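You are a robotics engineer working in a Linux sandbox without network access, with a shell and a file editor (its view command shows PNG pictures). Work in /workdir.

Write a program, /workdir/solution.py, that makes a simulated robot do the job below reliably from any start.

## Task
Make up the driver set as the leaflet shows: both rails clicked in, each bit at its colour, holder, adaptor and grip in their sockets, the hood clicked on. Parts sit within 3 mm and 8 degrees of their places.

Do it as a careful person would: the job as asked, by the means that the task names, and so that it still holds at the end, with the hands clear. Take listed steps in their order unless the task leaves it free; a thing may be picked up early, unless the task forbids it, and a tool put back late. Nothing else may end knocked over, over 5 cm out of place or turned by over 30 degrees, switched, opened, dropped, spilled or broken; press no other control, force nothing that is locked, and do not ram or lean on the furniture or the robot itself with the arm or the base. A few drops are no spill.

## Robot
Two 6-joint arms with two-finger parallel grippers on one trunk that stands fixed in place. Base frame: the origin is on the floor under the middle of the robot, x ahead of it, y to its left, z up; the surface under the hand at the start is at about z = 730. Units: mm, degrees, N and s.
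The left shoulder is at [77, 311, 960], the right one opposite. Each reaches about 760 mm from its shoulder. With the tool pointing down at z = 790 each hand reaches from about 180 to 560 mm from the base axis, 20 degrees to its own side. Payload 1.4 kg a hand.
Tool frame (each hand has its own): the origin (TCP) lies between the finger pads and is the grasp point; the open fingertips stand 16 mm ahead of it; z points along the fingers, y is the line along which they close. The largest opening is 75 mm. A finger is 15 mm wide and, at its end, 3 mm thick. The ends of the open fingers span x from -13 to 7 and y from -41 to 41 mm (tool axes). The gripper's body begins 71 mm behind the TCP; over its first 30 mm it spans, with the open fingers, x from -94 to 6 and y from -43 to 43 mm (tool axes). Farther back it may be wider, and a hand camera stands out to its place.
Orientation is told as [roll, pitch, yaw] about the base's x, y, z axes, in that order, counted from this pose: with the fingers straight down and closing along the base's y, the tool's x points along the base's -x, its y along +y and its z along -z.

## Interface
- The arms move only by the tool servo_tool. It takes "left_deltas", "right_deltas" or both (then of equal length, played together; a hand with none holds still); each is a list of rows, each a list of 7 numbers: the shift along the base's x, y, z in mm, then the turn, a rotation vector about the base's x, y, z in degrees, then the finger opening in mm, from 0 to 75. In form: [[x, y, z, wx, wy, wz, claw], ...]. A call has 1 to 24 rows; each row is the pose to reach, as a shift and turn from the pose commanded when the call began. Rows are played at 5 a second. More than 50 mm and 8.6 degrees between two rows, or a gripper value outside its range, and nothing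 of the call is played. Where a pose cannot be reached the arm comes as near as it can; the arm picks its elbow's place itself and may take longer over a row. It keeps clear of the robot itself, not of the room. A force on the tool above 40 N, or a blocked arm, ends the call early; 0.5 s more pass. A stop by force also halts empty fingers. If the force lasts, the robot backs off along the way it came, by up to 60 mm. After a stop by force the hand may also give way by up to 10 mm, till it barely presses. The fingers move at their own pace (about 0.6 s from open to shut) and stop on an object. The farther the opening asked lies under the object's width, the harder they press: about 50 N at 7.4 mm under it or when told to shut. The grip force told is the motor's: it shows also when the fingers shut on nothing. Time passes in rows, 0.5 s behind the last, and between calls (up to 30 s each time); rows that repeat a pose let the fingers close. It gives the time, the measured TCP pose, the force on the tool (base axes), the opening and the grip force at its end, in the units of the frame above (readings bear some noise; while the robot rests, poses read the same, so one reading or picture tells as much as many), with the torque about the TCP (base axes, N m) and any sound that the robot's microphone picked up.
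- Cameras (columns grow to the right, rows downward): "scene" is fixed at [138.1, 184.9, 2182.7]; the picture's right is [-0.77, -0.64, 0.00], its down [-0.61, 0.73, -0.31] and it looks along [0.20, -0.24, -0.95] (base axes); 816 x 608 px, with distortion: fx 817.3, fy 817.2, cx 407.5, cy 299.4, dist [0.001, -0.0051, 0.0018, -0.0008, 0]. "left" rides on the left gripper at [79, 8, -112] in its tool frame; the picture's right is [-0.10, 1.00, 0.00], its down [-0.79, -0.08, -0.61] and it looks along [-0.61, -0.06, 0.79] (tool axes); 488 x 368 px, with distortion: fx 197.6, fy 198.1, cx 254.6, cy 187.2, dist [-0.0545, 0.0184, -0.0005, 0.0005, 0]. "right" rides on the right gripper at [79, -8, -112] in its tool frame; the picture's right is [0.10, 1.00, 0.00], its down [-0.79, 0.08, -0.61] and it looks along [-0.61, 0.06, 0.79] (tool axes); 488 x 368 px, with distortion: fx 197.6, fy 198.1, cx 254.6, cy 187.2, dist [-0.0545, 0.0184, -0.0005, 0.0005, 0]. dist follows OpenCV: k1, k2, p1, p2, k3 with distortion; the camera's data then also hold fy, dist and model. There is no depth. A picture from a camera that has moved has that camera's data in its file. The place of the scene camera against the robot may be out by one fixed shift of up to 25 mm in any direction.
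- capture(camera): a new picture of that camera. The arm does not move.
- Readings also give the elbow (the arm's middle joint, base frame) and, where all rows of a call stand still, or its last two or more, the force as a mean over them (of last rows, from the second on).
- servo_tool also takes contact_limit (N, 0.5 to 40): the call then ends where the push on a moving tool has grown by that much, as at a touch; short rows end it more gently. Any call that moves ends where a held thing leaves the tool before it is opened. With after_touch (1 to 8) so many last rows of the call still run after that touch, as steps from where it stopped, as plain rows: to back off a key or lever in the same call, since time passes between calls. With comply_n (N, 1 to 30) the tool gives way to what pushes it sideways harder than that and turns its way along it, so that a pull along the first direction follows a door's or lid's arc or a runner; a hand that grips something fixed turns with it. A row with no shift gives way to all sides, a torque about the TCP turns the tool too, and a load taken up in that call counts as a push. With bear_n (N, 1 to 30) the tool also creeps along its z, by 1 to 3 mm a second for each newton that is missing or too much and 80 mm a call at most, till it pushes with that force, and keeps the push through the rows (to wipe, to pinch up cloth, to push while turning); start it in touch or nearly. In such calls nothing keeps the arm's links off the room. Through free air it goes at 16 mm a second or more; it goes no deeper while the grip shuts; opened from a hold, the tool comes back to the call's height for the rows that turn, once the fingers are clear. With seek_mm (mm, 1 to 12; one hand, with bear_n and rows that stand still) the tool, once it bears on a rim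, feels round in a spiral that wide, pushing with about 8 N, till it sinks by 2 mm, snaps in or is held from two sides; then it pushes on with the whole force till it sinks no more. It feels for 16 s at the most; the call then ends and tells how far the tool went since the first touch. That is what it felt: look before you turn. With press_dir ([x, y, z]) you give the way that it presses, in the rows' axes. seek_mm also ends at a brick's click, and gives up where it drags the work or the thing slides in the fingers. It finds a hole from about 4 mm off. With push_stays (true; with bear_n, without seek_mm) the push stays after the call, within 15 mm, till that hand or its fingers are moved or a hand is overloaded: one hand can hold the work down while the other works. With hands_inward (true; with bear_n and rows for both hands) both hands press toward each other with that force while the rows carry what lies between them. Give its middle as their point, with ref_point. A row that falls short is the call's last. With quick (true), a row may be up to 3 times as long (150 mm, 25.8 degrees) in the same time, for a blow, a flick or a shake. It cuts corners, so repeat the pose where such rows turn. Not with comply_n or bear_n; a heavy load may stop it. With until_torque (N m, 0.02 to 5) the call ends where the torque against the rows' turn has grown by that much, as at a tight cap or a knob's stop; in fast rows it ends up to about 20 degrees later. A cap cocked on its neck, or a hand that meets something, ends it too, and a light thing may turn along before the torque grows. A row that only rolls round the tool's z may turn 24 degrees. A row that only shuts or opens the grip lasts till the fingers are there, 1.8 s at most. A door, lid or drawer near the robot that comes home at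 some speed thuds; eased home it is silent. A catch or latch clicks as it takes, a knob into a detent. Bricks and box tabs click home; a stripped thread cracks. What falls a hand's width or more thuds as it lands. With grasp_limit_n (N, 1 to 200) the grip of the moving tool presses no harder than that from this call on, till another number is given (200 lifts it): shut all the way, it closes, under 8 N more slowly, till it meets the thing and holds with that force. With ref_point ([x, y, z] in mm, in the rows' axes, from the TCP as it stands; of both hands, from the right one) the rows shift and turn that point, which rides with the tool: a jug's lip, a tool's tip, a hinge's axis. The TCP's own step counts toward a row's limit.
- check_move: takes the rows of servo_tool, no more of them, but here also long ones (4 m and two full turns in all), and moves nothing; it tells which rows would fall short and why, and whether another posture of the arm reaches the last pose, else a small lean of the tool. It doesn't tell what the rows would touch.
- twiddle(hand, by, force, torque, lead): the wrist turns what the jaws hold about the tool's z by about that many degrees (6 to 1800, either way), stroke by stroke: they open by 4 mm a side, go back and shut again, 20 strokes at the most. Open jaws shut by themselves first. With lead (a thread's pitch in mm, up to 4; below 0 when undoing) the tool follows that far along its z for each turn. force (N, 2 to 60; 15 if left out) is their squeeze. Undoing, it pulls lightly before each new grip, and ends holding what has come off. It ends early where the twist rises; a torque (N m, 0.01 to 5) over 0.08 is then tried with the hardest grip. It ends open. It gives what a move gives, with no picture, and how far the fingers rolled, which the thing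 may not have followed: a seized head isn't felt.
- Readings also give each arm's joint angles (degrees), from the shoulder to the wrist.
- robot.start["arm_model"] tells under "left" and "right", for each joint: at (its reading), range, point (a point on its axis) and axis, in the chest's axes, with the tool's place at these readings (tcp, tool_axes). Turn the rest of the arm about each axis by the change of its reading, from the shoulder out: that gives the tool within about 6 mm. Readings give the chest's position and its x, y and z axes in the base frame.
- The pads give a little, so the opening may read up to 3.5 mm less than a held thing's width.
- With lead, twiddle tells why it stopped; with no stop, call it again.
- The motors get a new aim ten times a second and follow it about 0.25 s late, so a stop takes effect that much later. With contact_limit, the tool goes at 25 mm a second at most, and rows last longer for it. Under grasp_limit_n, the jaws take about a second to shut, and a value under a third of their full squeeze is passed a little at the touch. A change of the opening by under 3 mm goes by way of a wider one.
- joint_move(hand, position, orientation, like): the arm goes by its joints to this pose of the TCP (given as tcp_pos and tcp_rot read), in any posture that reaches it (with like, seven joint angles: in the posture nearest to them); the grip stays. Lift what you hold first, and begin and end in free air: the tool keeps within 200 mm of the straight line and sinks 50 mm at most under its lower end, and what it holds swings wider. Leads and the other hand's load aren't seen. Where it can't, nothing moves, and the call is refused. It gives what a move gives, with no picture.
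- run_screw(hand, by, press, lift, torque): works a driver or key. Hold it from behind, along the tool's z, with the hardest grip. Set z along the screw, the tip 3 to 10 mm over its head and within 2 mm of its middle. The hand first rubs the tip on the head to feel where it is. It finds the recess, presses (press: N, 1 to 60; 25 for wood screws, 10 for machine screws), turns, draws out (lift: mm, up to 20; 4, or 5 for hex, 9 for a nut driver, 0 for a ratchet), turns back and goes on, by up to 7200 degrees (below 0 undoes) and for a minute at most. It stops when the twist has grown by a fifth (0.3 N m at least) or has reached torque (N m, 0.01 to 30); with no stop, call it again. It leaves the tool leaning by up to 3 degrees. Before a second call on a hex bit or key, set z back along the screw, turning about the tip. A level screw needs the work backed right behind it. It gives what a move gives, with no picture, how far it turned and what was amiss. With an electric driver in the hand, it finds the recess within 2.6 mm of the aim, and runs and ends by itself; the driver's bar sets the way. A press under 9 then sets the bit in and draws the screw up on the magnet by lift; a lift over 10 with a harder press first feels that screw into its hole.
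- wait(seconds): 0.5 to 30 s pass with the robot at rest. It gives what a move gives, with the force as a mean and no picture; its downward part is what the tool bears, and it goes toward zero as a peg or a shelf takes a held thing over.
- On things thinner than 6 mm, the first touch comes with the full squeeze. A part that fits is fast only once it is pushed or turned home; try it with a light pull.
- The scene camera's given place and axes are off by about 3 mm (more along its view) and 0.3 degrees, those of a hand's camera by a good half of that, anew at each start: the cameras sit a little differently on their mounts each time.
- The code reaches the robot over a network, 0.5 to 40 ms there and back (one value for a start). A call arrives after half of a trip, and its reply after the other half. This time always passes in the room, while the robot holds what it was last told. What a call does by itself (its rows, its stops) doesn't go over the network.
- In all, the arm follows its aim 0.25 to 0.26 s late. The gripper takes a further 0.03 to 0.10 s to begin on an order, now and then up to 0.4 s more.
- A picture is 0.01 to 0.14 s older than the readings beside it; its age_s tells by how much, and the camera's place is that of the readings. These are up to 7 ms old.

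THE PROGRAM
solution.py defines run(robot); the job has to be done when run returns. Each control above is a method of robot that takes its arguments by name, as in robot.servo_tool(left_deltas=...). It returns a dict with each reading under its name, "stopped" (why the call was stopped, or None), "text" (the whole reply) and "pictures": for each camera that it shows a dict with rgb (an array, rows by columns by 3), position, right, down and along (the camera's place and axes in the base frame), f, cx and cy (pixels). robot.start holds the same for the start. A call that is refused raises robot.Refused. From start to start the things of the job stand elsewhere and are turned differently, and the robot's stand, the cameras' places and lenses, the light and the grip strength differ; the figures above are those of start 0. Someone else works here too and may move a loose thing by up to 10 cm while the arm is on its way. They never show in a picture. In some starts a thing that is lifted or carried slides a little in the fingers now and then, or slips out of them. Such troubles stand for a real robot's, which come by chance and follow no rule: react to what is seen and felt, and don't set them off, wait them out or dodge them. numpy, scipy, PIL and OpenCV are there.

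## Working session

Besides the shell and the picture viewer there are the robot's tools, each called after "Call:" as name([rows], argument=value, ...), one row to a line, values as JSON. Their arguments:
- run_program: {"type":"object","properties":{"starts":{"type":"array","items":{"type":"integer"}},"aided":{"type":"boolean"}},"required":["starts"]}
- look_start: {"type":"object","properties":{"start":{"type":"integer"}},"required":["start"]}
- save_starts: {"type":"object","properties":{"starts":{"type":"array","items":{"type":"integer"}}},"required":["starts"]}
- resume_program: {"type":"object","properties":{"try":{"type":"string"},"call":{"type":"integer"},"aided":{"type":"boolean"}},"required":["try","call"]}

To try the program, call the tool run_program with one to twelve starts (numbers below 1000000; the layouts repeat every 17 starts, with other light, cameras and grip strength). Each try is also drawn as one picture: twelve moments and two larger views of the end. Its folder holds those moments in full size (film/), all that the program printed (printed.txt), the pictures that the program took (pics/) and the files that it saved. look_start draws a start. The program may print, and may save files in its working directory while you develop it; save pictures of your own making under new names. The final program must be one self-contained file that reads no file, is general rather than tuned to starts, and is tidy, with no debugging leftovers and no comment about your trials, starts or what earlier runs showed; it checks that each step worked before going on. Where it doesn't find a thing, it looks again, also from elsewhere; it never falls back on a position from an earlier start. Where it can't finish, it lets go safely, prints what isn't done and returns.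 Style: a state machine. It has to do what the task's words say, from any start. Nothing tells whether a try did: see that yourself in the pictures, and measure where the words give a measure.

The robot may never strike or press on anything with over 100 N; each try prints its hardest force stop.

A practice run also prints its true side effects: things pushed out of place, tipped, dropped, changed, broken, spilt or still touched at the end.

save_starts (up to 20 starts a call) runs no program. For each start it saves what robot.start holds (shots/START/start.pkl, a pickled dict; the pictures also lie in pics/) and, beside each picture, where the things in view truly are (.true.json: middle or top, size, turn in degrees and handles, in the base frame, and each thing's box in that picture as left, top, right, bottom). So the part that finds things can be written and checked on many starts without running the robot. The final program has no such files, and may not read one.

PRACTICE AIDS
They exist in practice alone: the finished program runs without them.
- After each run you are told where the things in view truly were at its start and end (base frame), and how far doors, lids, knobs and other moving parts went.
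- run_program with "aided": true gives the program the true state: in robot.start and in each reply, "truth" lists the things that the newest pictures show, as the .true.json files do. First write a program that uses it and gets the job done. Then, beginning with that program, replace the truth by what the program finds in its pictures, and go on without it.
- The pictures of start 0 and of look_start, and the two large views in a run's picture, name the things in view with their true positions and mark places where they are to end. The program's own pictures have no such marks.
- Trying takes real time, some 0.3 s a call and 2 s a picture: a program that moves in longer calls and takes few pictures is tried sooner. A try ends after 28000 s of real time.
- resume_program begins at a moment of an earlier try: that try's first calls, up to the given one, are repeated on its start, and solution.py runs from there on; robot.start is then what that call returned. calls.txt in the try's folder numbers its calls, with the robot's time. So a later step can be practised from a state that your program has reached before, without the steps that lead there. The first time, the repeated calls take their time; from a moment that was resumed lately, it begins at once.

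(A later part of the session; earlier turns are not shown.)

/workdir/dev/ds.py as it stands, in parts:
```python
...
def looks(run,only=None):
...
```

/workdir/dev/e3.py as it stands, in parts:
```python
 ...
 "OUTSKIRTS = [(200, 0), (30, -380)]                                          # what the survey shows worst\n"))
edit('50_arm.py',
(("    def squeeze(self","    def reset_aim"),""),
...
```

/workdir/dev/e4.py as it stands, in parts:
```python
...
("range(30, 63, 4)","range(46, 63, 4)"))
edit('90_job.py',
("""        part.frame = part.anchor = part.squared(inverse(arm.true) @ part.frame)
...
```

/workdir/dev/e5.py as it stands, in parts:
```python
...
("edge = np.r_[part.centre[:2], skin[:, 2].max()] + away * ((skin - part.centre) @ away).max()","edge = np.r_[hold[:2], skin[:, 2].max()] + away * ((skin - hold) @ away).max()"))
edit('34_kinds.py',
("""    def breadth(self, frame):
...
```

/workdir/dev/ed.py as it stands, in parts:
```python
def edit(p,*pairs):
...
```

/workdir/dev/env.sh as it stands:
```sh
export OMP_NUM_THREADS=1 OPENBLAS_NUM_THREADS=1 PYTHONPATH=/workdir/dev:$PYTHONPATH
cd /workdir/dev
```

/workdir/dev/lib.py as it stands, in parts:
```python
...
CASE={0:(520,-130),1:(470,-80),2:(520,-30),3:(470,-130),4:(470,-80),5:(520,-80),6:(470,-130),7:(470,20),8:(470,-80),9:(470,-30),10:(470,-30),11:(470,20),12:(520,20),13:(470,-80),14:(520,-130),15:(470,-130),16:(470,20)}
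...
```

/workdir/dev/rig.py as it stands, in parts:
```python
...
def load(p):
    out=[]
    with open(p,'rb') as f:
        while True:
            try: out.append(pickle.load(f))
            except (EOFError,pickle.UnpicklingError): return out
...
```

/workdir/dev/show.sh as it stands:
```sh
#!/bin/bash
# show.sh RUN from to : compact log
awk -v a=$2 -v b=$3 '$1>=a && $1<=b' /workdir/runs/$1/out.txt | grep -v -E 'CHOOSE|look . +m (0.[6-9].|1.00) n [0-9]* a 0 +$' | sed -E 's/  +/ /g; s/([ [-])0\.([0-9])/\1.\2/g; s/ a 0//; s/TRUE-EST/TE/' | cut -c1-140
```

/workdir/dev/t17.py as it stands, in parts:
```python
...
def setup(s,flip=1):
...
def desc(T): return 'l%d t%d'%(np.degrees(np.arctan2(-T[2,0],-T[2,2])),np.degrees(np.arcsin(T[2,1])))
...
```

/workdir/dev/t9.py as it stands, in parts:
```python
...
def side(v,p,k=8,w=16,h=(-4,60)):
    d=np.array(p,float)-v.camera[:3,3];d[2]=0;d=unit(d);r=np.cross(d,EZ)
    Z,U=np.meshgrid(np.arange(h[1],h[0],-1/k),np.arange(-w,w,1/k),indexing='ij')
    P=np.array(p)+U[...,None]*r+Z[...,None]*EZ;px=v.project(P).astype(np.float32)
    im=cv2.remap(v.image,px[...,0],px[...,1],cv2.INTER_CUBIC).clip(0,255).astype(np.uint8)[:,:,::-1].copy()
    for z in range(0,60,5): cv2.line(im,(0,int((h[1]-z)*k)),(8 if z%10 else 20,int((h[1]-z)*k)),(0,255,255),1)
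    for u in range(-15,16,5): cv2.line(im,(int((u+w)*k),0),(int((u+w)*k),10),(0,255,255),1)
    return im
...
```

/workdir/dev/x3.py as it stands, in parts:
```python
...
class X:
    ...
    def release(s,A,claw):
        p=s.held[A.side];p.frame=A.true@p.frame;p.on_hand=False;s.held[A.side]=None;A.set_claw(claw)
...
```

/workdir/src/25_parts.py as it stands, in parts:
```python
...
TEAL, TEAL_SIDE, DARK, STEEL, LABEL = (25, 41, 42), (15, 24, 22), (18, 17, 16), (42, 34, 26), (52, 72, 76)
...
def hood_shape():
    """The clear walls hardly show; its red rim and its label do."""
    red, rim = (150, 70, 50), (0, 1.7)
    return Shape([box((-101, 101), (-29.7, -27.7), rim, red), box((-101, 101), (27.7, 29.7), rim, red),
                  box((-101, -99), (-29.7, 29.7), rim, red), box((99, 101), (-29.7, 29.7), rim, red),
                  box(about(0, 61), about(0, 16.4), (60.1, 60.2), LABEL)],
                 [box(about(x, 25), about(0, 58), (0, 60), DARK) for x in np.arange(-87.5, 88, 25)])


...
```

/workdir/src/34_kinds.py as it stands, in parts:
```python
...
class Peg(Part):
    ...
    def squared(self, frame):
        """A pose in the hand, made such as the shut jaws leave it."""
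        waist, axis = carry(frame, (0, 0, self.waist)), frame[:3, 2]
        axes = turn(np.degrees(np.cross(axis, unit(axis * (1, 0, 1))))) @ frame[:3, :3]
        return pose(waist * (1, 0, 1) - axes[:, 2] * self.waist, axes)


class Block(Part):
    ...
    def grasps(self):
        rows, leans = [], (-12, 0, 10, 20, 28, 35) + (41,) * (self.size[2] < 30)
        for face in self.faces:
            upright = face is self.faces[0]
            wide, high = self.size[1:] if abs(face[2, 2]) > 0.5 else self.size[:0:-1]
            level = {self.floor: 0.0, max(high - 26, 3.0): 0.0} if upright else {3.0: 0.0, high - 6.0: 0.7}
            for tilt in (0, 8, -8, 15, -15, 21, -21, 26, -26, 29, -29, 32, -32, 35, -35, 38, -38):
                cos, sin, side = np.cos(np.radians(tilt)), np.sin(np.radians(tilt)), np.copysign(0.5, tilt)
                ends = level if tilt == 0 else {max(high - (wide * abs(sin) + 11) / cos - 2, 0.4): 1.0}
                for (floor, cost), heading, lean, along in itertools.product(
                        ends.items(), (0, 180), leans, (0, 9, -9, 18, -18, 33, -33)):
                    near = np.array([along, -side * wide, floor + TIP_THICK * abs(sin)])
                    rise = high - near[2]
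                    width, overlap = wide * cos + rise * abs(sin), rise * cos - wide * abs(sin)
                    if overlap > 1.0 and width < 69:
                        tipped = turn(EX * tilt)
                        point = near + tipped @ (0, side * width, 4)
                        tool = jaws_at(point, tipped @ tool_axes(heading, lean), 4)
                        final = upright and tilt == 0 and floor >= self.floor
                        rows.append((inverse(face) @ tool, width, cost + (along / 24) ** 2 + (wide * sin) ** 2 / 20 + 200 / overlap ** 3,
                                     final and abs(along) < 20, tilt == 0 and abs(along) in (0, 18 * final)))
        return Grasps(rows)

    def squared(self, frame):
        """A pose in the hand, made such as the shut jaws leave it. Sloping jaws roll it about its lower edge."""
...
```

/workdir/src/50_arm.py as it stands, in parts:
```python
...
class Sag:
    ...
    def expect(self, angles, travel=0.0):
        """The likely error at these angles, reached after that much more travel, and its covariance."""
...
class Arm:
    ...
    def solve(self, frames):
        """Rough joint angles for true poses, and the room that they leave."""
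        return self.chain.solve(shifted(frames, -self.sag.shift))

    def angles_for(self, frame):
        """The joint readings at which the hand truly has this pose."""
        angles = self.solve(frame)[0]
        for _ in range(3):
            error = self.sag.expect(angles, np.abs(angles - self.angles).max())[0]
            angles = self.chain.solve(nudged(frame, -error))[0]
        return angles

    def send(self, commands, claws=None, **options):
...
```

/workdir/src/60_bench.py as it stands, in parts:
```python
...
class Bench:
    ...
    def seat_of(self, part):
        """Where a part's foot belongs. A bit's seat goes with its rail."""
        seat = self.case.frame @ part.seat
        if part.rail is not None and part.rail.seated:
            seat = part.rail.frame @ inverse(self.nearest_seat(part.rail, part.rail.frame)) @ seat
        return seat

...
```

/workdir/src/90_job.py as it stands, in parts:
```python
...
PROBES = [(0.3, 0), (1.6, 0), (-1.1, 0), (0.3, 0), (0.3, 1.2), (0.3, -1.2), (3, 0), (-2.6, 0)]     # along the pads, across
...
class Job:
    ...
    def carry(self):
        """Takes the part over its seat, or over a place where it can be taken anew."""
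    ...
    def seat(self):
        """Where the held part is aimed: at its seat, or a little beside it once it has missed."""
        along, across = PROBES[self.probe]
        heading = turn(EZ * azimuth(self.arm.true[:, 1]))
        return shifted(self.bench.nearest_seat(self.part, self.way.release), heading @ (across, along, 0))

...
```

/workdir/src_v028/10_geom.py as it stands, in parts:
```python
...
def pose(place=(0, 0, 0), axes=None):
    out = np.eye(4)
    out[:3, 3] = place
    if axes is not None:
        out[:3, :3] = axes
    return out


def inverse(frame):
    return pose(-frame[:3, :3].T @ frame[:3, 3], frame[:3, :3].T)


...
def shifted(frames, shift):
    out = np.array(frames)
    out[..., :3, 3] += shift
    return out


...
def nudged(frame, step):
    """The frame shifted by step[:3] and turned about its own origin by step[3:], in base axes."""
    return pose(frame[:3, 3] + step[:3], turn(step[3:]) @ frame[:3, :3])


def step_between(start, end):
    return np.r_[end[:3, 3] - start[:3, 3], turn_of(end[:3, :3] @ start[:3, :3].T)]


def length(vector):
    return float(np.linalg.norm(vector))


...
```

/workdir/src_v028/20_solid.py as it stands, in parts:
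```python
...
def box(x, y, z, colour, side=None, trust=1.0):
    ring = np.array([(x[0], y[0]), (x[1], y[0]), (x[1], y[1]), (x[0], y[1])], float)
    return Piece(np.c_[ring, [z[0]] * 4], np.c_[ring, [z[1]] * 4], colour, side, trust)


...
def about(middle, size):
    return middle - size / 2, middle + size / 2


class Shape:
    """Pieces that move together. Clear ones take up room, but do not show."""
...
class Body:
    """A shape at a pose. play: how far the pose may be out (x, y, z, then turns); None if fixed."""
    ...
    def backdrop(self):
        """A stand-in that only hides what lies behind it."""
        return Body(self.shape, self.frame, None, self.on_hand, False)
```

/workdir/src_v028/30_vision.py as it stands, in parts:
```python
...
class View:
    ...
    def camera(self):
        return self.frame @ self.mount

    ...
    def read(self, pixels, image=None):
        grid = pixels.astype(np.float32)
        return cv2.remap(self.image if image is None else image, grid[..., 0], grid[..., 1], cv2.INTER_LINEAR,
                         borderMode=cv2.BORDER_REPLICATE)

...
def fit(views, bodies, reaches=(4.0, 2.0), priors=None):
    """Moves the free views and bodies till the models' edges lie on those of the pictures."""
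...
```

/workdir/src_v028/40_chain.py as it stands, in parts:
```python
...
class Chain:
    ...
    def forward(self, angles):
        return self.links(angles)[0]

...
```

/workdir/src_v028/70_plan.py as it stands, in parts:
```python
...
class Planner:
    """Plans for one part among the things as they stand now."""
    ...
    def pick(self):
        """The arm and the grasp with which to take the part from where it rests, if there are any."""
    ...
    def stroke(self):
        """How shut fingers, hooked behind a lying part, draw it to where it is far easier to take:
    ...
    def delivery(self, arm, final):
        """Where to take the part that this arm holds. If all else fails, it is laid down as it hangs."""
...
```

View /workdir/v/a.png

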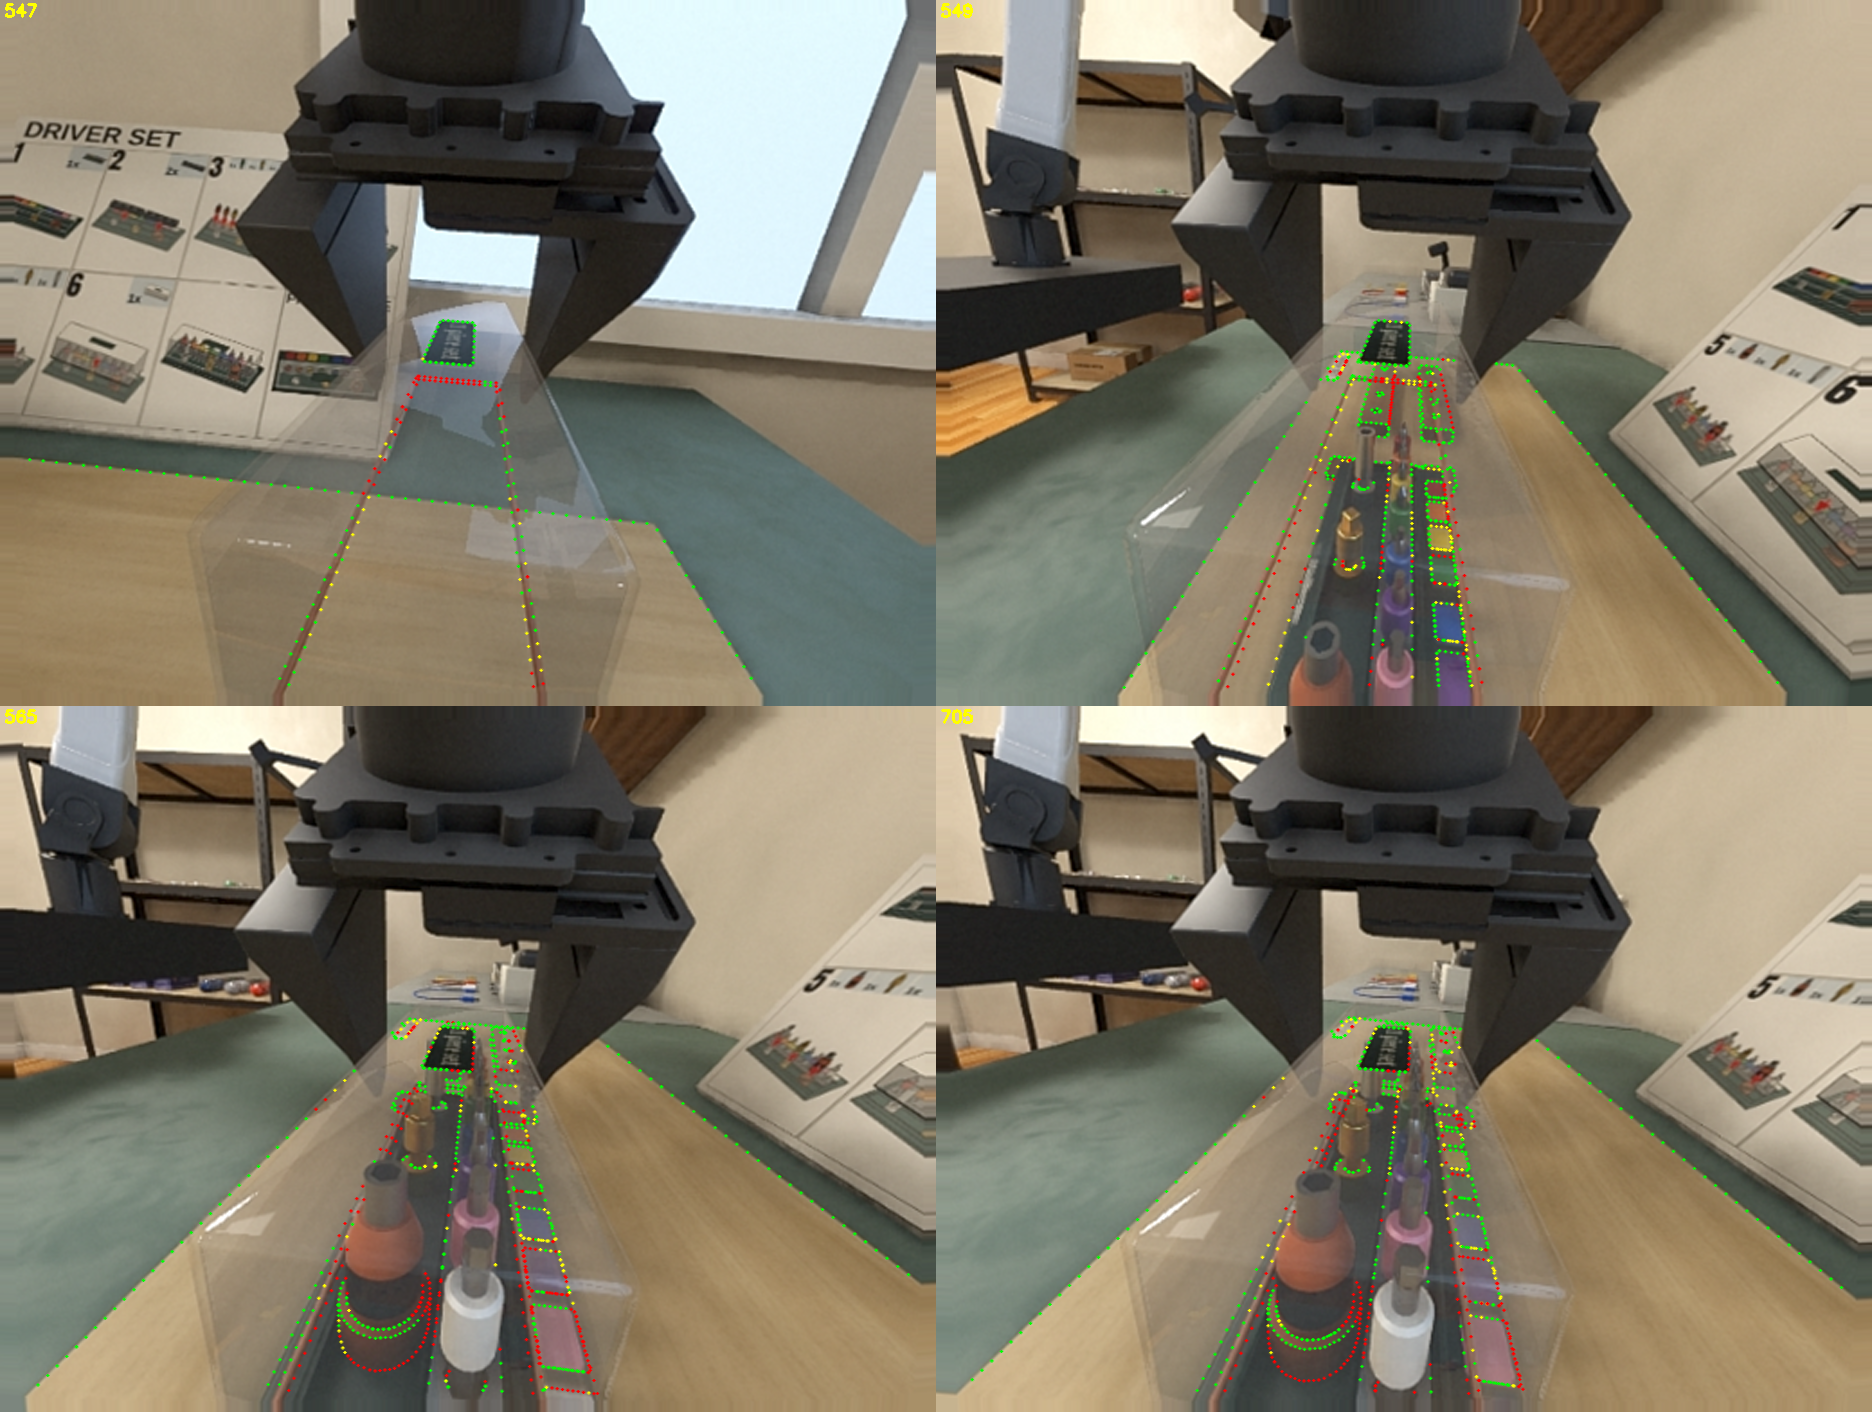

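```bash
cd /workdir; python3 - <<'EOF'
import glob,re,collections,numpy as np
for part in('hood','rail'):
  print(part)
  for d in sorted(glob.glob('runs/028*')+glob.glob('runs/03[04]*')):
    cur=None;out='';way=''
    for l in open(d+'/out.txt'):
        w=l.split()
        if len(w)<2: continue
        if w[1].isupper() and len(w)>2: cur=w[2]
        if cur!=part: continue
        if w[1]=='way': way=l.split('seat')[1].split()[0] if 'seat' in l else ''
        if 'TRUE-EST' in l: te=np.array(l.split('[')[-1].split(']')[0].split(),float)
        if w[1]=='CLICK_IN': out+=' %s(%.1f %.1f)'%(way,te[0],te[1])
        if w[1]=='BACK_OFF': out+='X'
    print('  ',d[6:8],d[14:],out[:110])
EOF
```

```text
hood
   28 0 
   28 21  l21(0.5 -2.9)
   28 22  l10(-1.8 -1.1)X l10(-1.7 -1.9)X l10(-2.7 -1.2)X l10(-1.1 -1.2)X l10(-1.7 -1.3)X l10(-2.0 -1.3)X l19(0.1 -0.4)
   28 24  l28(-0.2 -1.9)
   28 25  l20(0.3 -1.0)
   28 30  l20(-0.1 -1.7)
   28 31  l28(-0.2 -1.3)
   28 32 
   28 46  l35(0.4 -3.0)
   28 65  l28(-0.0 -0.4)
   30 51  l20(0.3 -1.6)
   30 52  l20(0.1 -1.3)
   30 54  l28(0.3 -2.4)
   30 55  l20(-0.0 -0.8)
   30 57  l18(0.0 -0.6)
   30 59 
   30 61  l28(-0.2 -2.4)
   30 62  l20(0.5 -2.8)
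   30 66  l33(-0.5 -0.8)
   30 67  l28(-0.4 -0.7)
   34 68  l20(0.9 -2.1)
   34 72  l20(0.4 -1.9)
   34 73  l27(0.2 -1.7)
   34 75  l29(-0.1 -3.0)
   34 76  l20(-0.3 -1.6)
   34 80  l35(0.3 -4.1)X l35(0.3 -3.9)X l35(0.7 -4.1)X l35(0.8 -4.3)X l35(0.9 -5.0)X l35(1.3 -5.3)X l35(1.0 -5.0)X l35(
   34 82  l28(0.6 -0.8)
   34 83  l33(0.3 -1.7)
   34 93  l20(0.7 -0.2)
   34 99  l28(0.9 0.1)
rail
   28 0  l28(-0.9 -0.4) l20(-0.0 0.4)
   28 21  l41(0.5 -0.2) l35(-0.8 0.3)
   28 22  l40(1.1 -0.4) l19(-0.5 -0.1)
   28 24  l40(-0.1 0.5) l20(-0.5 0.4)
   28 25  l20(-0.5 0.7) l28(-0.4 0.7)
   28 30  l19(-0.2 0.6) l39(-0.0 1.0)
   28 31  l34(0.6 -0.1) l20(-1.1 1.1)
   28 32  l40(0.3 -0.7) l28(-0.4 0.7)
   28 46  l29(0.0 -0.6) l28(-0.9 0.3)
   28 65  l36(0.4 -0.1) l20(-0.1 0.5)
   30 51  l28(-0.1 0.7) l19(-0.9 -0.2)
   30 52  l28(0.2 -1.5) l20(-0.6 0.8)
   30 54  l35(0.8 -0.4) l19(-0.1 0.2)
   30 55  l41(0.6 -0.4) l33(-0.6 0.0)
   30 57  l20(0.5 0.7) l28(-0.2 0.2)
   30 59  l20(0.1 0.5)
   30 61  l34(-0.1 -1.3) l19(-0.2 0.0)
   30 62  l33(0.4 -1.0) l41(-0.0 -0.3)
   30 66  l19(0.5 -0.2) l40(-0.2 0.2)
   30 67  l34(0.1 -0.4) l39(-0.3 1.1)
   34 68  l28(-0.3 1.6) l20(0.3 0.2)
   34 72  l40(0.4 0.2) l35(-0.4 0.9)
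   34 73  l28(0.2 0.3) l20(-0.3 0.7)
   34 75  l41(0.5 0.1) l34(-0.0 0.9)
   34 76  l20(0.5 -0.4) l19(0.0 -0.1)
   34 80  l27(0.4 -0.8) l28(0.1 0.5)
   34 82  l36(0.6 1.6)X l36(0.4 1.6) l19(-0.3 0.4)
   34 83  l41(0.3 0.2) l19(-0.1 -0.4)
   34 93  l20(0.1 0.4) l19(-0.8 1.2)
   34 99  l36(-0.1 -0.3) l19(-0.1 0.4)
```

```bash
cd /workdir; . dev/env.sh; cat > t80.py <<'EOF'
# hood: lengthwise error by label height
from ds import *
def shape(z,L=61,W=16.4):
    s=hood_shape();return Shape(s.pieces[:4]+[box(about(0,L),about(0,W),(z,z+.1),LABEL)],s.bulk)
opts=[(60.1,61),(60.6,61),(61.1,61),(60.1,60),(60.6,60)];SH=[shape(*o) for o in opts];rows=[]
for d in sorted(glob.glob('/workdir/runs/03[04]*')):
    run=d.split('/')[-1];L=open(d+'/out.txt').read().splitlines()
    g=[int(l.split()[0]) for l in L if 'GRASP hood' in l]
    if not g: continue
    shut=min(int(l.split()[0]) for l in L if ' shut ' in l and int(l.split()[0])>g[0])
    C=load(d+'/calls.pkl');s0=int(run.split('start')[1])%17
    S=list(looks(run,range(g[0],shut)));out=''
    for s,v,B,K,T in (S[0],S[-1]):
        k=[k for k,p in zip(K,s['parts']) if p[0]=='hood'][0];M=s['fixed'][0]@pose(-np.array(CASE[s0]+(740,)))
        t=[t for t in C[s['n']][2]['truth'] if t['name']=='clear hood'][0];c=carry(M,t['centre'])
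        ax=k.frame[:3,0]*np.sign(k.frame[:3,0]@(c-v.camera[:3,3]));r=[(c-carry(k.frame,(0,0,30)))@ax];m=[]
        for sh in SH:
            b=Body(sh,k.frame,np.array([3,3,.1,.1,.1,1]));fit([v],[x.backdrop() for x in B+K if x is not k]+[b],(2.5,1.5,1.5));r.append((c-carry(b.frame,(0,0,30)))@ax);m.append(b.match)
        rows.append(r+m)
A=np.array(rows);np.set_printoptions(precision=2,suppress=True,linewidth=150)
for k in(0,1): print(A[k::2].mean(0),'\n',A[k::2].std(0)[:6])
print(A[::2,0],A[1::2,0])
EOF
python3 t80.py
```

```text
[-0.43 -0.49 -0.05  0.36 -0.09  0.33  0.88  0.88  0.89  0.89  0.89] 
 [0.41 0.41 0.42 0.44 0.4  0.41]
[-1.2  -1.25 -0.5   0.25 -0.82 -0.08  0.77  0.76  0.77  0.77  0.76] 
 [0.56 0.55 0.55 0.64 0.54 0.52]
[-0.62  0.12 -0.28 -1.21 -0.14 -0.85 -0.08 -0.01 -0.06 -0.21 -1.23 -0.49 -0.85 -0.18 -0.89 -0.42 -0.04 -0.62 -0.09] [-1.1  -0.83 -1.63 -2.12 -1.03 -2.04 -0.48 -0.21 -1.11 -0.8  -1.85 -1.47 -1.74 -1.26 -1.99 -0.79 -0.58 -1.14 -0.55]
```

```bash
cd /workdir; . dev/env.sh; python3 - <<'EOF'
from ed import edit
edit('25_parts.py',('(60.1, 60.2), LABEL','(60.8, 60.9), LABEL'))
edit('90_job.py',('''        along, across = PROBES[self.probe]
''','''        along, across = np.multiply(PROBES[self.probe], max(1, self.part.span / 110))
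'''))
EOF
./show.sh 034_start75 23 125 | grep -v -E 'trimmed|face' | head -90
```

```text
23 found adaptor [-57.1 -193.0 22.5] [.00 -.00 1.00] 1.50 .65 False False
23 found grip [-31.9 -431.5 -.06] [-1.00 .00 -.00] .57 .65 False False
23 APPROACH rail None
23 pick right l40 t-20 False [18.4]
25 doubt rail 115.00 .68
25 found rail [174.4 55.3 6.9] [-.00 -.00 1.00] .85 .70 False False
25 GRASP rail right
27 align [2.6 -2.4 -.79 .11 -.27 -.54] 2.56
31 align [.05 -.11 .47 .29 .36 .83] .38
32 floor -8.16 -2.60 [-2.2 -1.10 7.5]
33 floor -.29 -2.90 [-3.7 -2.5 8.6]
36 SETBACK the jaws hold the rail by its edges
36 RECOVER rail right
38 APPROACH rail right
38 DRAW_IN rail right
38 stroke left l0 t46 [-86.8 38.7 -.00] [50.9]
43 doubt rail 162.00 .90
43 found rail [175.6 54.6 7.0] [-.00 .00 1.00] .85 .91 False False
45 align [1.38 -.92 -3.0 .29 .28 -.14] 2.38
50 drawn [6.6 -1.6 9.9 -.56 -2.0 .23]
52 doubt rail 164.00 .10
52 found rail [101.6 87.6 7.0] [-.00 .00 1.00] 1.44 .83 False False
52 APPROACH rail left
52 pick right l40 t0 True [10.3]
57 doubt rail 130.00 .65
57 found rail [101.8 87.1 7.0] [-.00 .00 1.00] 1.50 .67 False False
57 GRASP rail right
59 align [.44 -.88 -3.6 -.02 .21 .29] 2.59
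62 align [-.06 -.98 .74 -.05 .51 .14] .87
63 shut 14.60 [-3.0 .00 34.1]
65 look r m .87 n 639 held .55 TE [-.15 .06 -.40] tilt 1/1
65 lifted 14.60
65 CARRY rail right
65 way 1.56 seat l41 t0 [68.9]
67 look r m .92 n 573 held .52 TE [.32 1.00 -.79] tilt 1/1
68 LINE_UP rail right
69 look r m .81 n 806 held .74 TE [.52 .11 -.21] tilt 1/0
69 align [.40 -.39 -1.17 .18 -.25 .52] .93
71 dip -> [.10 -.48 4.0 -.41 .24 -.10]
71 CLICK_IN rail right
73 look r m .79 n 827 held .70 TE [.56 .46 -.33] tilt 0/0
73 push 4.48 2 .00 -> [1.10 -.33 .37 .01 -.20 -.40] [1.10 .20 4.8] snap
73 LET_GO rail right
77 APPROACH rail right
77 pick right l20 t-20 False [37.0]
79 doubt rail 153.00 .58
79 GRASP rail right
81 align [1.08 -1.15 -1.8 -.15 -.14 -.30] 1.68
89 floor -9.13 -2.40 [3.1 2.3 9.6]
90 floor -.38 -2.79 [-3.4 -2.6 9.1]
93 SETBACK stopped in row 1 (right hand): the force on the tool passed its limit at 40 N (the readings are from after the stop); the command
93 RECOVER rail right
96 APPROACH rail right
96 pick right l27 t0 False [21.7]
98 doubt rail 114.00 .65
98 found rail [148.0 -127.7 6.9] [-.00 -.00 1.00] 1.21 .65 False False
98 GRASP rail right
100 align [1.12 .30 1.46 -.10 -.34 -.42] 1.31
103 shut 14.90 [-21.6 -.00 39.3]
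105 look r m .83 n 826 held .60 TE [-.29 .63 -.24] tilt 0/0
105 lifted 14.90
105 CARRY rail right
105 way 8.21 [-68.0 -20.0 .00] l27 t0 [129.6]
106 SETBACK stopped in row 10 (right hand): the held thing left the tool; the commanded pose is now the measured one
106 RECOVER rail right
108 SETBACK the jaws are empty
108 RECOVER rail right
109 FIND rail right
109 SURVEY rail right
111 found rail [48.8 -97.1 10.7] [.06 -.24 .97] 1.06 .80 True False
111 APPROACH rail right
111 pick right l31 t13 True [43.4]
113 doubt rail 159.00 .70
113 found rail [47.6 -97.9 12.1] [.07 -.25 .97] 1.47 .67 True False
113 GRASP rail right
115 align [-.45 1.7 -1.5 .00 -.36 .19] 1.63
119 shut 14.90 [16.8 -.00 20.0]
121 look r m .85 n 791 held .63 TE [-.06 .81 -.86] tilt 16/15
121 slid rail [-.10 -.35 .31 -.44 .90 -.50] .63 .75 138.00 137.00
121 lifted 14.90
121 CARRY rail right
121 way .36 seat l34 t0 [81.9]
123 look r m .89 n 650 held .78 TE [-.33 .44 -.53] tilt 1/1
124 LINE_UP rail right
125 look r m .84 n 777 held .85 TE [-.02 .93 -.49] tilt 1/0
125 align [-.60 .70 -1.5 -.10 .15 .14] .90
```

```bash
cd /workdir; . dev/env.sh; ./show.sh 034_start76 130 158 | grep -v -E 'trimmed|face' | head -50; python3 - <<'EOF'
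from ds import *
C=load('/workdir/runs/034_start75/calls.pkl')
for k in (92,93,94,95,105,106,107):
    o=C[k][2];print(k,C[k][0],o.get('right_tcp_pos'),o.get('right_contact_force'),o.get('right_opening'),o.get('stopped'))
C=load('/workdir/runs/034_start76/calls.pkl')
for k in range(138,153):
    o=C[k][2];s='right' if 'right_deltas' in C[k][1] or C[k][1].get('hand')=='right' else 'left';print(k,C[k][0],s,o.get(s+'_tcp_pos'),o.get(s+'_contact_force'),o.get(s+'_joint angles'),o.get('stopped'))
EOF
```

```text
130 look r m .90 n 410 held .25 TE [2.1 3.6 -5.1] tilt 62/63
130 lifted 12.90
130 CARRY rail right
130 way 19.33 [-75.0 60.0 8.0] l35 t0 [116.6]
132 look r m .92 n 618 held .41 TE [.23 4.2 -6.1] tilt 88/90
132 slid rail [2.3 -.14 3.2 -.10 -.01 -.32] .41 .70 51.00 53.00
132 CARRY rail right
132 way 12.18 [-170.0 -260.0 -10.0] l35 t-55 [32.8]
135 look r m .67 n 220 held .61 TE [.77 -3.2 -.99] tilt 34/35
135 SET_DOWN rail right
137 look r m .53 n 44 held .55 TE [4.2 -2.6 -1.8] tilt 33/34
137 align [1.19 -.55 .00 .21 -.35 .08] .36
138 LET_GO rail right
143 SETBACK the hand fell short
143 RECOVER rail right
146 SETBACK the hand fell short
146 RECOVER rail right
149 FIND rail right
149 SURVEY rail right
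150 SETBACK the hand fell short
150 RECOVER rail right
152 SURVEY rail right
154 found rail [-175.8 -266.9 -2.0] [-.00 1.00 -.00] .40 .99 False False
154 APPROACH rail right
154 pick right l9 t0 False [61.4]
156 doubt rail 75.00 .95
156 found rail [-175.7 -267.2 -2.0] [-.00 1.00 -.00] .30 .95 False False
156 GRASP rail right
158 align [2.3 -.73 2.9 -.26 -.76 -.38] 2.64
92 servo_tool [609.3, -116.8, 761.7] [6.7, 2.7, 2.5] 19.4 None
93 servo_tool [608.7, -117.0, 763.7] [-3.7, -1.5, 0.8] 15.1 stopped in row 1 (right hand): the force on the tool passed its limit at 40 N (the readings are from after the stop); the commanded pose is now the measured one
94 joint_move [607.7, -118.0, 764.0] [-6.1, -3.0, -0.9] 15.1 None
95 servo_tool [607.6, -118.0, 763.9] [-0.8, 0.9, -0.2] 23.3 None
105 capture None None None None
106 servo_tool [441.1, -39.1, 854.9] [-4.2, -2.3, 0.8] 0.0 stopped in row 10 (right hand): the held thing left the tool; the commanded pose is now the measured one
107 joint_move [441.0, -39.0, 855.2] [-0.5, 0.4, -1.1] 0.0 None
138 servo_tool right [298.0, -310.4, 747.5] [-3.1, -1.6, 5.0] [18.4, 60.9, 0.0, 96.8, 72.5, 134.2, 80.1] None
139 servo_tool right [298.2, -310.1, 748.2] [-1.4, 0.8, 0.8] [18.5, 60.8, 0.0, 96.8, 72.6, 134.2, 80.0] None
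140 servo_tool right [298.2, -310.3, 748.2] [-1.5, 0.0, 0.1] [18.4, 60.8, 0.0, 96.8, 72.7, 134.3, 80.0] None
141 servo_tool right [296.9, -311.1, 751.5] [-0.9, -0.9, 0.7] [18.5, 60.8, 0.0, 96.7, 73.6, 134.5, 79.8] None
142 servo_tool right [310.5, -303.9, 751.6] [-0.1, -0.6, 0.5] [18.8, 62.6, 0.0, 91.8, 76.6, 134.0, 80.0] None
143 servo_tool right [339.4, -292.1, 840.8] [1.0, 0.1, -1.6] [19.0, 48.4, 0.0, 88.8, 87.0, 133.8, 80.5] None
144 joint_move right [340.1, -292.2, 840.2] [1.8, 0.4, -0.2] [19.0, 48.4, 0.0, 88.8, 86.8, 133.8, 80.5] None
145 servo_tool right [340.7, -292.0, 839.2] [0.8, 0.3, -1.6] [19.0, 48.4, 0.0, 88.8, 86.5, 133.8, 80.5] None
146 servo_tool right [368.0, -280.2, 847.8] [-1.0, -1.0, -0.4] [19.3, 48.2, 0.0, 82.9, 87.0, 133.6, 81.1] None
147 joint_move right [368.6, -280.3, 847.4] [-0.5, -0.6, -0.8] [19.3, 48.2, 0.0, 82.9, 86.8, 133.6, 81.1] None
148 servo_tool right [368.8, -280.3, 847.3] [-1.9, -0.1, -0.2] [19.3, 48.2, 0.0, 82.9, 86.8, 133.6, 81.1] None
149 servo_tool right [392.9, -271.2, 849.1] [-1.5, -1.3, -1.3] [19.4, 49.8, 0.0, 76.9, 87.1, 133.6, 81.4] None
150 servo_tool right [418.0, -262.0, 852.3] [-1.9, -1.0, 0.8] [19.4, 51.4, 0.0, 70.7, 87.2, 133.6, 81.9] None
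151 joint_move right [418.9, -262.0, 852.1] [-1.8, -1.6, -0.3] [19.4, 51.4, 0.0, 70.7, 86.9, 133.6, 81.9] None
152 servo_tool right [419.2, -261.8, 852.0] [-0.4, -0.1, 0.0] [19.4, 51.4, 0.0, 70.7, 86.9, 133.6, 81.9] None
```

```bash
cd /workdir; python3 - <<'EOF'
import glob,re,collections,numpy as np
rows=[]
for d in sorted(glob.glob('runs/028*')+glob.glob('runs/03[04]*')):
    L=open(d+'/out.txt').read().splitlines();last=''
    for i,l in enumerate(L):
        w=l.split()
        if len(w)<3: continue
        if w[1]=='found' and w[2] in('rail','grip','adaptor','hood'): last=l
        if w[1]=='pick': pk=w
        if w[1]=='stroke':
            nx=[x for x in L[i+1:] if ' found ' in x or ' drawn ' in x or 'FIND' in x][:4];part=L[i-1].split()[2]
            print('S',d[6:8],d[14:],w[0],part,' '.join(w[2:]),'|',' '.join(x.split('[')[1].split(']')[0] for x in nx if '[' in x and (part in x or 'drawn' in x))[:110])
        if w[1]=='GRASP' and abs(int(pk[4][1:]))>3:
            out=''
            for x in L[i+1:]:
                y=x.split()
                if y[1]=='SETBACK': out+=' !'+' '.join(y[2:])[-24:];break
                if y[1]=='shut': out+=' shut '+y[2]
                if y[1]=='slid': out+=' slid'
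                if y[1] in('LET_GO','LINE_UP','SET_DOWN'): break
            up=last.split('[')[2].split(']')[0].split()[2] if last.split()[2]==w[2] else '?'
            rows.append((w[2],abs(round(float(up),1)) if up!='?' else -1,abs(int(pk[4][1:])),pk[3],pk[6],d[6:8],d[14:],w[0],out))
for r in sorted(rows): print(*r)
EOF
```

```text
S 28 24 37 rail left l0 t38 [-86.5 39.3 -0.00] [29.6] | 174.4 55.1 7.1 7.0 -4.3 9.1 -1.02 -1.9 -0.35 100.1 89.9 7.1 150.2 -125.7 6.8
S 28 46 42 rail left l0 t42 [-87.6 36.8 -0.00] [28.8] | 169.4 84.8 7.1 7.4 -3.4 11.1 -0.49 -2.6 -0.49 94.0 113.9 7.1 93.6 113.4 7.1
S 30 51 480 hood right l0 t-45 [-119.3 13.1 -0.00] [59.1] | 137.2 -256.2 29.9 9.2 -1.8 13.7 -0.33 -3.1 0.06 37.3 -246.6 29.9 37.3 -246.7 29.9
S 30 67 43 rail right l0 t46 [-61.3 -33.8 0.00] [38.3] | 160.9 27.1 6.9 5.2 6.1 10.4 1.35 -2.0 0.50 111.8 1.14 6.8 112.2 1.7 6.9
S 34 68 463 hood right l0 t46 [-119.3 13.3 -0.00] [57.5] | 137.2 -256.8 30.0 10.1 -1.01 13.3 -0.60 -2.9 0.41 39.3 -244.5 30.0 39.4 -244.3 29.9
S 34 75 38 rail left l0 t46 [-86.8 38.7 -0.00] [50.9] | 175.6 54.6 7.0 6.6 -1.6 9.9 -0.56 -2.0 0.23 101.6 87.6 7.0 101.8 87.1 7.0
S 34 80 44 rail left l0 t46 [-87.4 37.1 0.00] [39.7] | 169.5 85.1 7.0 7.7 -5.4 11.2 -0.47 -2.6 -0.70 95.8 113.4 7.0 95.5 112.9 7.0
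hood 1.0 7 l9 [33.8] 28 22 545  shut 59.80
hood 1.0 8 l27 [28.8] 34 93 550  shut 59.10
hood 1.0 21 l19 [7.7] 28 0 576  ! is now the measured one
rail 0.0 28 l20 [15.3] 28 32 86  shut 13.40 slid
rail 0.0 28 l34 [19.6] 34 93 96  shut 13.60 slid slid
rail 0.0 28 l35 [18.2] 30 59 111  shut 12.90 slid slid
rail 0.0 28 l35 [19.0] 28 25 78  shut 13.10
rail 0.0 28 l35 [19.5] 34 76 119  shut 12.90 slid
rail 0.0 34 l40 [1.9] 28 31 29  shut 12.90 slid
rail 0.0 34 l40 [2.1] 28 65 96  shut 13.00 slid
rail 0.0 34 l40 [2.3] 34 99 89  shut 13.30 slid
rail 0.0 34 l41 [2.4] 34 82 145  shut 13.10
rail 0.9 31 l27 [42.9] 28 32 75  shut 0.00 !the jaws are empty
rail 0.9 35 l21 [52.5] 34 83 60  shut 0.00 !the jaws are empty
rail 0.9 37 l22 [51.0] 30 66 104  shut 3.60 !the jaws are empty
rail 1.0 13 l31 [43.4] 34 75 113  shut 14.90 slid
rail 1.0 14 l20 [36.4] 28 31 112  shut 15.20 slid
rail 1.0 14 l20 [37.6] 34 99 43  shut 15.10 slid
rail 1.0 14 l20 [37.7] 34 82 80  shut 15.10 slid
rail 1.0 14 l27 [38.0] 30 52 81  shut 15.20
rail 1.0 14 l28 [37.7] 30 59 25  shut 15.20 slid
rail 1.0 15 l20 [37.3] 28 65 47  shut 15.00
rail 1.0 15 l27 [42.1] 34 76 52  shut 15.40
rail 1.0 15 l27 [42.4] 28 25 27  shut 15.00 slid
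rail 1.0 15 l28 [41.9] 34 93 46  shut 15.40 slid
rail 1.0 20 l19 [51.9] 28 46 58  shut 15.20
rail 1.0 20 l20 [37.0] 34 75 79  ! is now the measured one
rail 1.0 20 l20 [50.2] 30 61 63  shut 15.10
rail 1.0 20 l34 [37.8] 30 67 27  !ld the rail by its edges
rail 1.0 20 l40 [18.4] 34 75 25  !ld the rail by its edges
rail 1.0 20 l41 [10.3] 30 51 98  shut 15.40 slid
rail 1.0 20 l41 [20.0] 28 24 25  !ld the rail by its edges
rail 1.0 20 l41 [26.5] 34 68 26  shut 15.00
rail 1.0 21 l19 [36.2] 28 24 86  shut 15.60 slid slid
rail 1.0 21 l20 [51.4] 34 80 60  shut 15.00
rail 1.0 21 l35 [32.7] 34 68 72  shut 15.00
rail 1.0 21 l35 [32.8] 30 51 81  !ld the rail by its edges
rail 1.0 21 l35 [33.1] 28 0 159  shut 15.00
rail 1.0 21 l40 [15.2] 30 52 27  shut 15.00 slid slid slid
rail 1.0 21 l41 [24.6] 30 51 26  shut 15.00
rail 1.0 21 l41 [29.8] 28 0 72  shut 15.00 slid
rail 1.0 25 l-11 [2.7] 28 22 90  shut 15.50 slid
rail 1.0 25 l-12 [14.4] 34 73 134  shut 16.00 slid
rail 1.0 25 l19 [13.2] 30 66 120  shut 15.80 slid
rail 1.0 26 l-11 [4.7] 34 73 93  !ld the rail by its edges
rail 1.0 26 l20 [4.5] 34 83 75  shut 15.20 slid
white -1 15 l-33 [47.8] 34 99 438  shut 10.80 slid
```

```bash
cd /workdir; . dev/env.sh; sed -n 30,60p t17.py; ls t7[0-9].py t6[0-9].py; grep -l stroke t*.py
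```

```text
            if not r: o+='NO PICK';break
            arm,g=r;T=p.frame@g[0];c=P.way.cost
            for a in arms: a.parked=a is not arm
            p.frame=p.squared(inverse(g[0]));p.on_hand=True
            w=P.delivery(arm,g[3])
            if not w: o+='NO DELIV';break
            U=w.release@inverse(p.frame)
            o+=('%s%d'%(arm.side[0].upper(),c))+('(%s r%d>%s r%d)'%(desc(T),arm.solve(T)[1],desc(U),arm.solve(U)[1]) if c>7 else '');p.on_hand=False
            if w.rest is None: p.frame=w.release;p.seated=True;break
            p.frame=w.rest;o+='@%d,%d '%tuple(w.rest[:2,3]-CASE[s])
        out.append(o)
    print(s,'%.0fs'%(time.time()-t0),' '.join(out),flush=True)
t60.py
t61.py
t62.py
t63.py
t64.py
t65.py
t66.py
t67.py
t68.py
t69.py
t70.py
t71.py
t72.py
t73.py
t74.py
t75.py
t76.py
t77.py
t78.py
t79.py
t56.py
t67.py
t69.py
```

```bash
cd /workdir; . dev/env.sh; cat > t81.py <<'EOF'
# rails and hood: plans with strokes on the true layouts
from t17 import *
for s in eval(sys.argv[1]):
    B,arms=setup(s);out=[]
    for p in B.parts:
        if p.frame is None: continue
        if not isinstance(p,Block): p.frame=B.seat_of(p);p.seated=True;continue
        o=p.name[:3]+':'
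        for k in range(6):
            P=Planner(B,arms,p);st=P.stroke()
            if st: o+='S%d '%length(st[2]);p.frame=shifted(p.frame,st[2]*.88);p.strokes+=1;continue
            r=P.pick()
            if not r: o+='NO PICK';break
            arm,g=r;T=p.frame@g[0];c=P.way.cost
            p.frame=p.squared(inverse(g[0]));p.on_hand=True
            w=P.delivery(arm,g[3]);U=w.release@inverse(p.frame)
            o+='%s(%s r%d) '%(arm.side[0].upper(),desc(T),arm.solve(T)[1]);p.on_hand=False
            if w.rest is None: p.frame=w.release;p.seated=True;break
            p.frame=w.rest
        out.append(o)
    print(s,' '.join(out),flush=True)
EOF
python3 - <<'EOF'
from ed import edit
edit('34_kinds.py',
('''                        rows.append((inverse(face) @ tool, width, cost + (along / 24) ** 2 + (wide * sin) ** 2 / 20 + 200 / overlap ** 3,
                                     final and abs(along) < 20, tilt == 0 and abs(along) in (0, 18 * final)))''',
'''                        risk = (along / 24) ** 2 + (wide * sin) ** 2 / 20 + 200 / overlap ** 3 + 5 * (abs(tilt) > 18)
                        rows.append((inverse(face) @ tool, width, cost + risk, final and abs(along) < 20,
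                                     tilt == 0 and abs(along) in (0, 18 * final)))'''))
edit('50_arm.py',
('''        """The joint readings at which the hand truly has this pose."""
        angles = self.solve(frame)[0]
        for _ in range(3):
            error = self.sag.expect(angles, np.abs(angles - self.angles).max())[0]
            angles = self.chain.solve(nudged(frame, -error))[0]
        return angles
''','''        """The joint readings at which the hand truly has this pose. At the end of the wrist's range it turns away."""
        angles = self.solve(frame)[0]
        for _ in range(4):
            error = self.sag.expect(angles, np.abs(angles - self.angles).max())[0]
            free, bound = self.chain.forward(np.array([angles, angles.clip(self.chain.low + 1, self.chain.high - 1)]))
            frame = nudged(frame, step_between(free, bound) * (0, 0, 0, 1, 1, 1))
            angles = self.chain.solve(nudged(frame, -error))[0]
        return angles
'''))
EOF
cat ../src/40_chain.py | sed -n 30,82p; cd ..; python3 build.py; cd dev; (python3 t81.py 'range(0,9)' > /tmp/a.txt &  python3 t81.py 'range(9,17)' > /tmp/b.txt; wait); cat /tmp/a.txt /tmp/b.txt
```

```text
        tool, axes, points = self.links(self.plain)
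        wrist = points[5] + axes[5] * ((points[4] - points[5]) @ axes[5])
        self.wrist = carry(inverse(tool), wrist)
        self.outward = np.cross(axes[1], EZ)
        self.bones = np.diff((np.vstack([self.shoulder, points[1:4], wrist]) @ np.c_[self.outward, EZ]) @ [1, 1j])
        self.gimbal = Rotation.from_matrix(np.c_[axes[4], axes[1], np.cross(axes[4], axes[1])]).as_matrix()
        self.from_gimbal = tool[:3, :3].T @ self.gimbal
        self.senses = np.sign([axes[0, 2], axes[5] @ self.gimbal[:, 2]])

    def links(self, angles):
        """The tool's pose, and each joint's axis and a point on it."""
        bend = np.radians(np.asarray(angles, float) - self.zero)[..., None, None]
        steps = np.zeros(bend.shape[:-2] + (4, 4))
        steps[..., :3, :3] = (np.eye(3) + np.sin(bend) * self.crosses
                              + (1 - np.cos(bend)) * (self.crosses @ self.crosses))
        steps[..., :3, 3] = self.points - np.einsum("...jab,jb->...ja", steps[..., :3, :3], self.points)
        steps[..., 3, 3] = 1
        for k in range(1, 6):
            steps[..., k, :, :] = steps[..., k - 1, :, :] @ steps[..., k, :, :]
        axes = np.einsum("...jab,jb->...ja", steps[..., :3, :3], self.axes)
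        points = np.einsum("...jab,jb->...ja", steps[..., :3, :3], self.points) + steps[..., :3, 3]
        return steps[..., 5, :, :] @ self.tool, axes, points

    def forward(self, angles):
        return self.links(angles)[0]

    def rates(self, angles, point=None):
        """How a point of the tool moves (mm) and turns (degrees) for a degree of each joint."""
        tool, axes, points = self.links(angles)
        point = tool[:3, 3] if point is None else point
        return np.vstack([np.radians(np.cross(axes, point - points)).T, axes.T])

    def solve(self, frames):
        """Joint angles for tool poses, and the room that is left: mm of reach or twice the degrees to a limit."""
        frames = np.asarray(frames, float)
        flat = frames.reshape(-1, 4, 4)
        wrist = flat[:, :3, :3] @ self.wrist + flat[:, :3, 3] - self.shoulder
        swing = np.arctan2(wrist[:, 1], wrist[:, 0]) - np.radians(azimuth(self.outward))
        back = Rotation.from_rotvec(-swing[:, None] * EZ).as_matrix()
        rest = self.gimbal.T @ back @ flat[:, :3, :3] @ self.from_gimbal
        pitch = np.arctan2(rest[:, 0, 2], rest[:, 2, 2])
        side, roll = -np.arcsin(np.clip(rest[:, 1, 2], -1, 1)), np.arctan2(rest[:, 1, 0], rest[:, 1, 1])
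        stub, upper, fore, hand = self.bones
        span = np.hypot(wrist[:, 0], wrist[:, 1]) + 1j * wrist[:, 2] - stub - hand * np.exp(-1j * pitch)
        cosine = (abs(span) ** 2 - abs(upper) ** 2 - abs(fore) ** 2) / abs(2 * upper * fore)
        fold = np.arccos(np.clip(cosine, -1, np.cos(LEAST_FOLD)))
        lift = np.angle(span) - np.angle(abs(upper) + abs(fore) * np.exp(-1j * fold))
        first, second = np.angle(upper) - lift, np.angle(fore) - (lift - fold)
        bends = np.c_[swing * self.senses[0], first, second - first, pitch - second, side, roll * self.senses[1]]
        angles = wrapped(self.plain + np.degrees(bends))
        room = np.minimum(abs(abs(upper) + abs(fore) * np.exp(1j * LEAST_FOLD)) - abs(span),
                          2 * np.minimum(angles - self.low, self.high - angles).min(1))
        return angles.reshape(frames.shape[:-2] + (6,)), room.reshape(frames.shape[:-2])
2487 lines
0 rai:R(l41 t14 r20) R(l28 t0 r119)  rai:R(l41 t14 r32) R(l20 t0 r127)  hoo:S120 R(l19 t0 r25) 
1 rai:L(l41 t14 r12) R(l20 t0 r111)  rai:R(l19 t14 r44) R(l20 t0 r118)  hoo:R(l20 t0 r42) 
2 rai:L(l41 t0 r14) L(l35 t0 r121)  rai:L(l41 t0 r13)  hoo:R(l28 t0 r42) 
3 rai:R(l35 t0 r29)  rai:R(l35 t0 r50)  hoo:R(l20 t0 r37) 
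4 rai:R(l41 t0 r8)  rai:R(l41 t0 r41)  hoo:R(l20 t0 r63) 
5 rai:R(l41 t0 r16) R(l35 t0 r118)  rai:R(l-11 t-29 r11) R(l20 t0 r119)  hoo:R(l28 t0 r20) 
6 rai:L(l35 t0 r33)  rai:R(l28 t0 r39)  hoo:R(l20 t0 r51) 
7 rai:S70 L(l20 t-14 r31) L(l20 t0 r100)  rai:R(l28 t0 r18) R(l20 t0 r94)  hoo:R(l28 t0 r48) 
8 rai:R(l35 t-29 r14) R(l20 t0 r118) R(l20 t0 r113)  rai:R(l28 t14 r35) R(l20 t0 r118)  hoo:R(l20 t0 r42) 
9 rai:L(l35 t0 r35)  rai:R(l35 t0 r9)  hoo:R(l20 t0 r39) 
10 rai:L(l35 t0 r8)  rai:R(l20 t-14 r29) R(l20 t0 r100)  hoo:R(l20 t0 r39) 
11 rai:L(l35 t0 r20)  rai:L(l41 t0 r30)  hoo:R(l20 t0 r56) 
12 rai:S95 L(l20 t-14 r22) L(l28 t0 r132)  rai:R(l41 t0 r22) R(l35 t0 r121)  hoo:R(l35 t0 r61) 
13 rai:L(l35 t0 r9)  rai:R(l20 t14 r48) R(l20 t0 r119)  hoo:R(l20 t0 r46) 
14 rai:R(l41 t-31 r10) L(l20 t0 r48) R(l28 t0 r110)  rai:R(l20 t-14 r53) R(l20 t0 r127)  hoo:R(l28 t0 r51) 
15 rai:R(l41 t0 r25)  rai:R(l19 t45 r57) R(l10 t0 r47) R(l28 t0 r46)  hoo:R(l35 t0 r9) 
16 rai:L(l41 t0 r15) L(l20 t0 r100)  rai:L(l41 t0 r7)  hoo:R(l35 t0 r2) 
```

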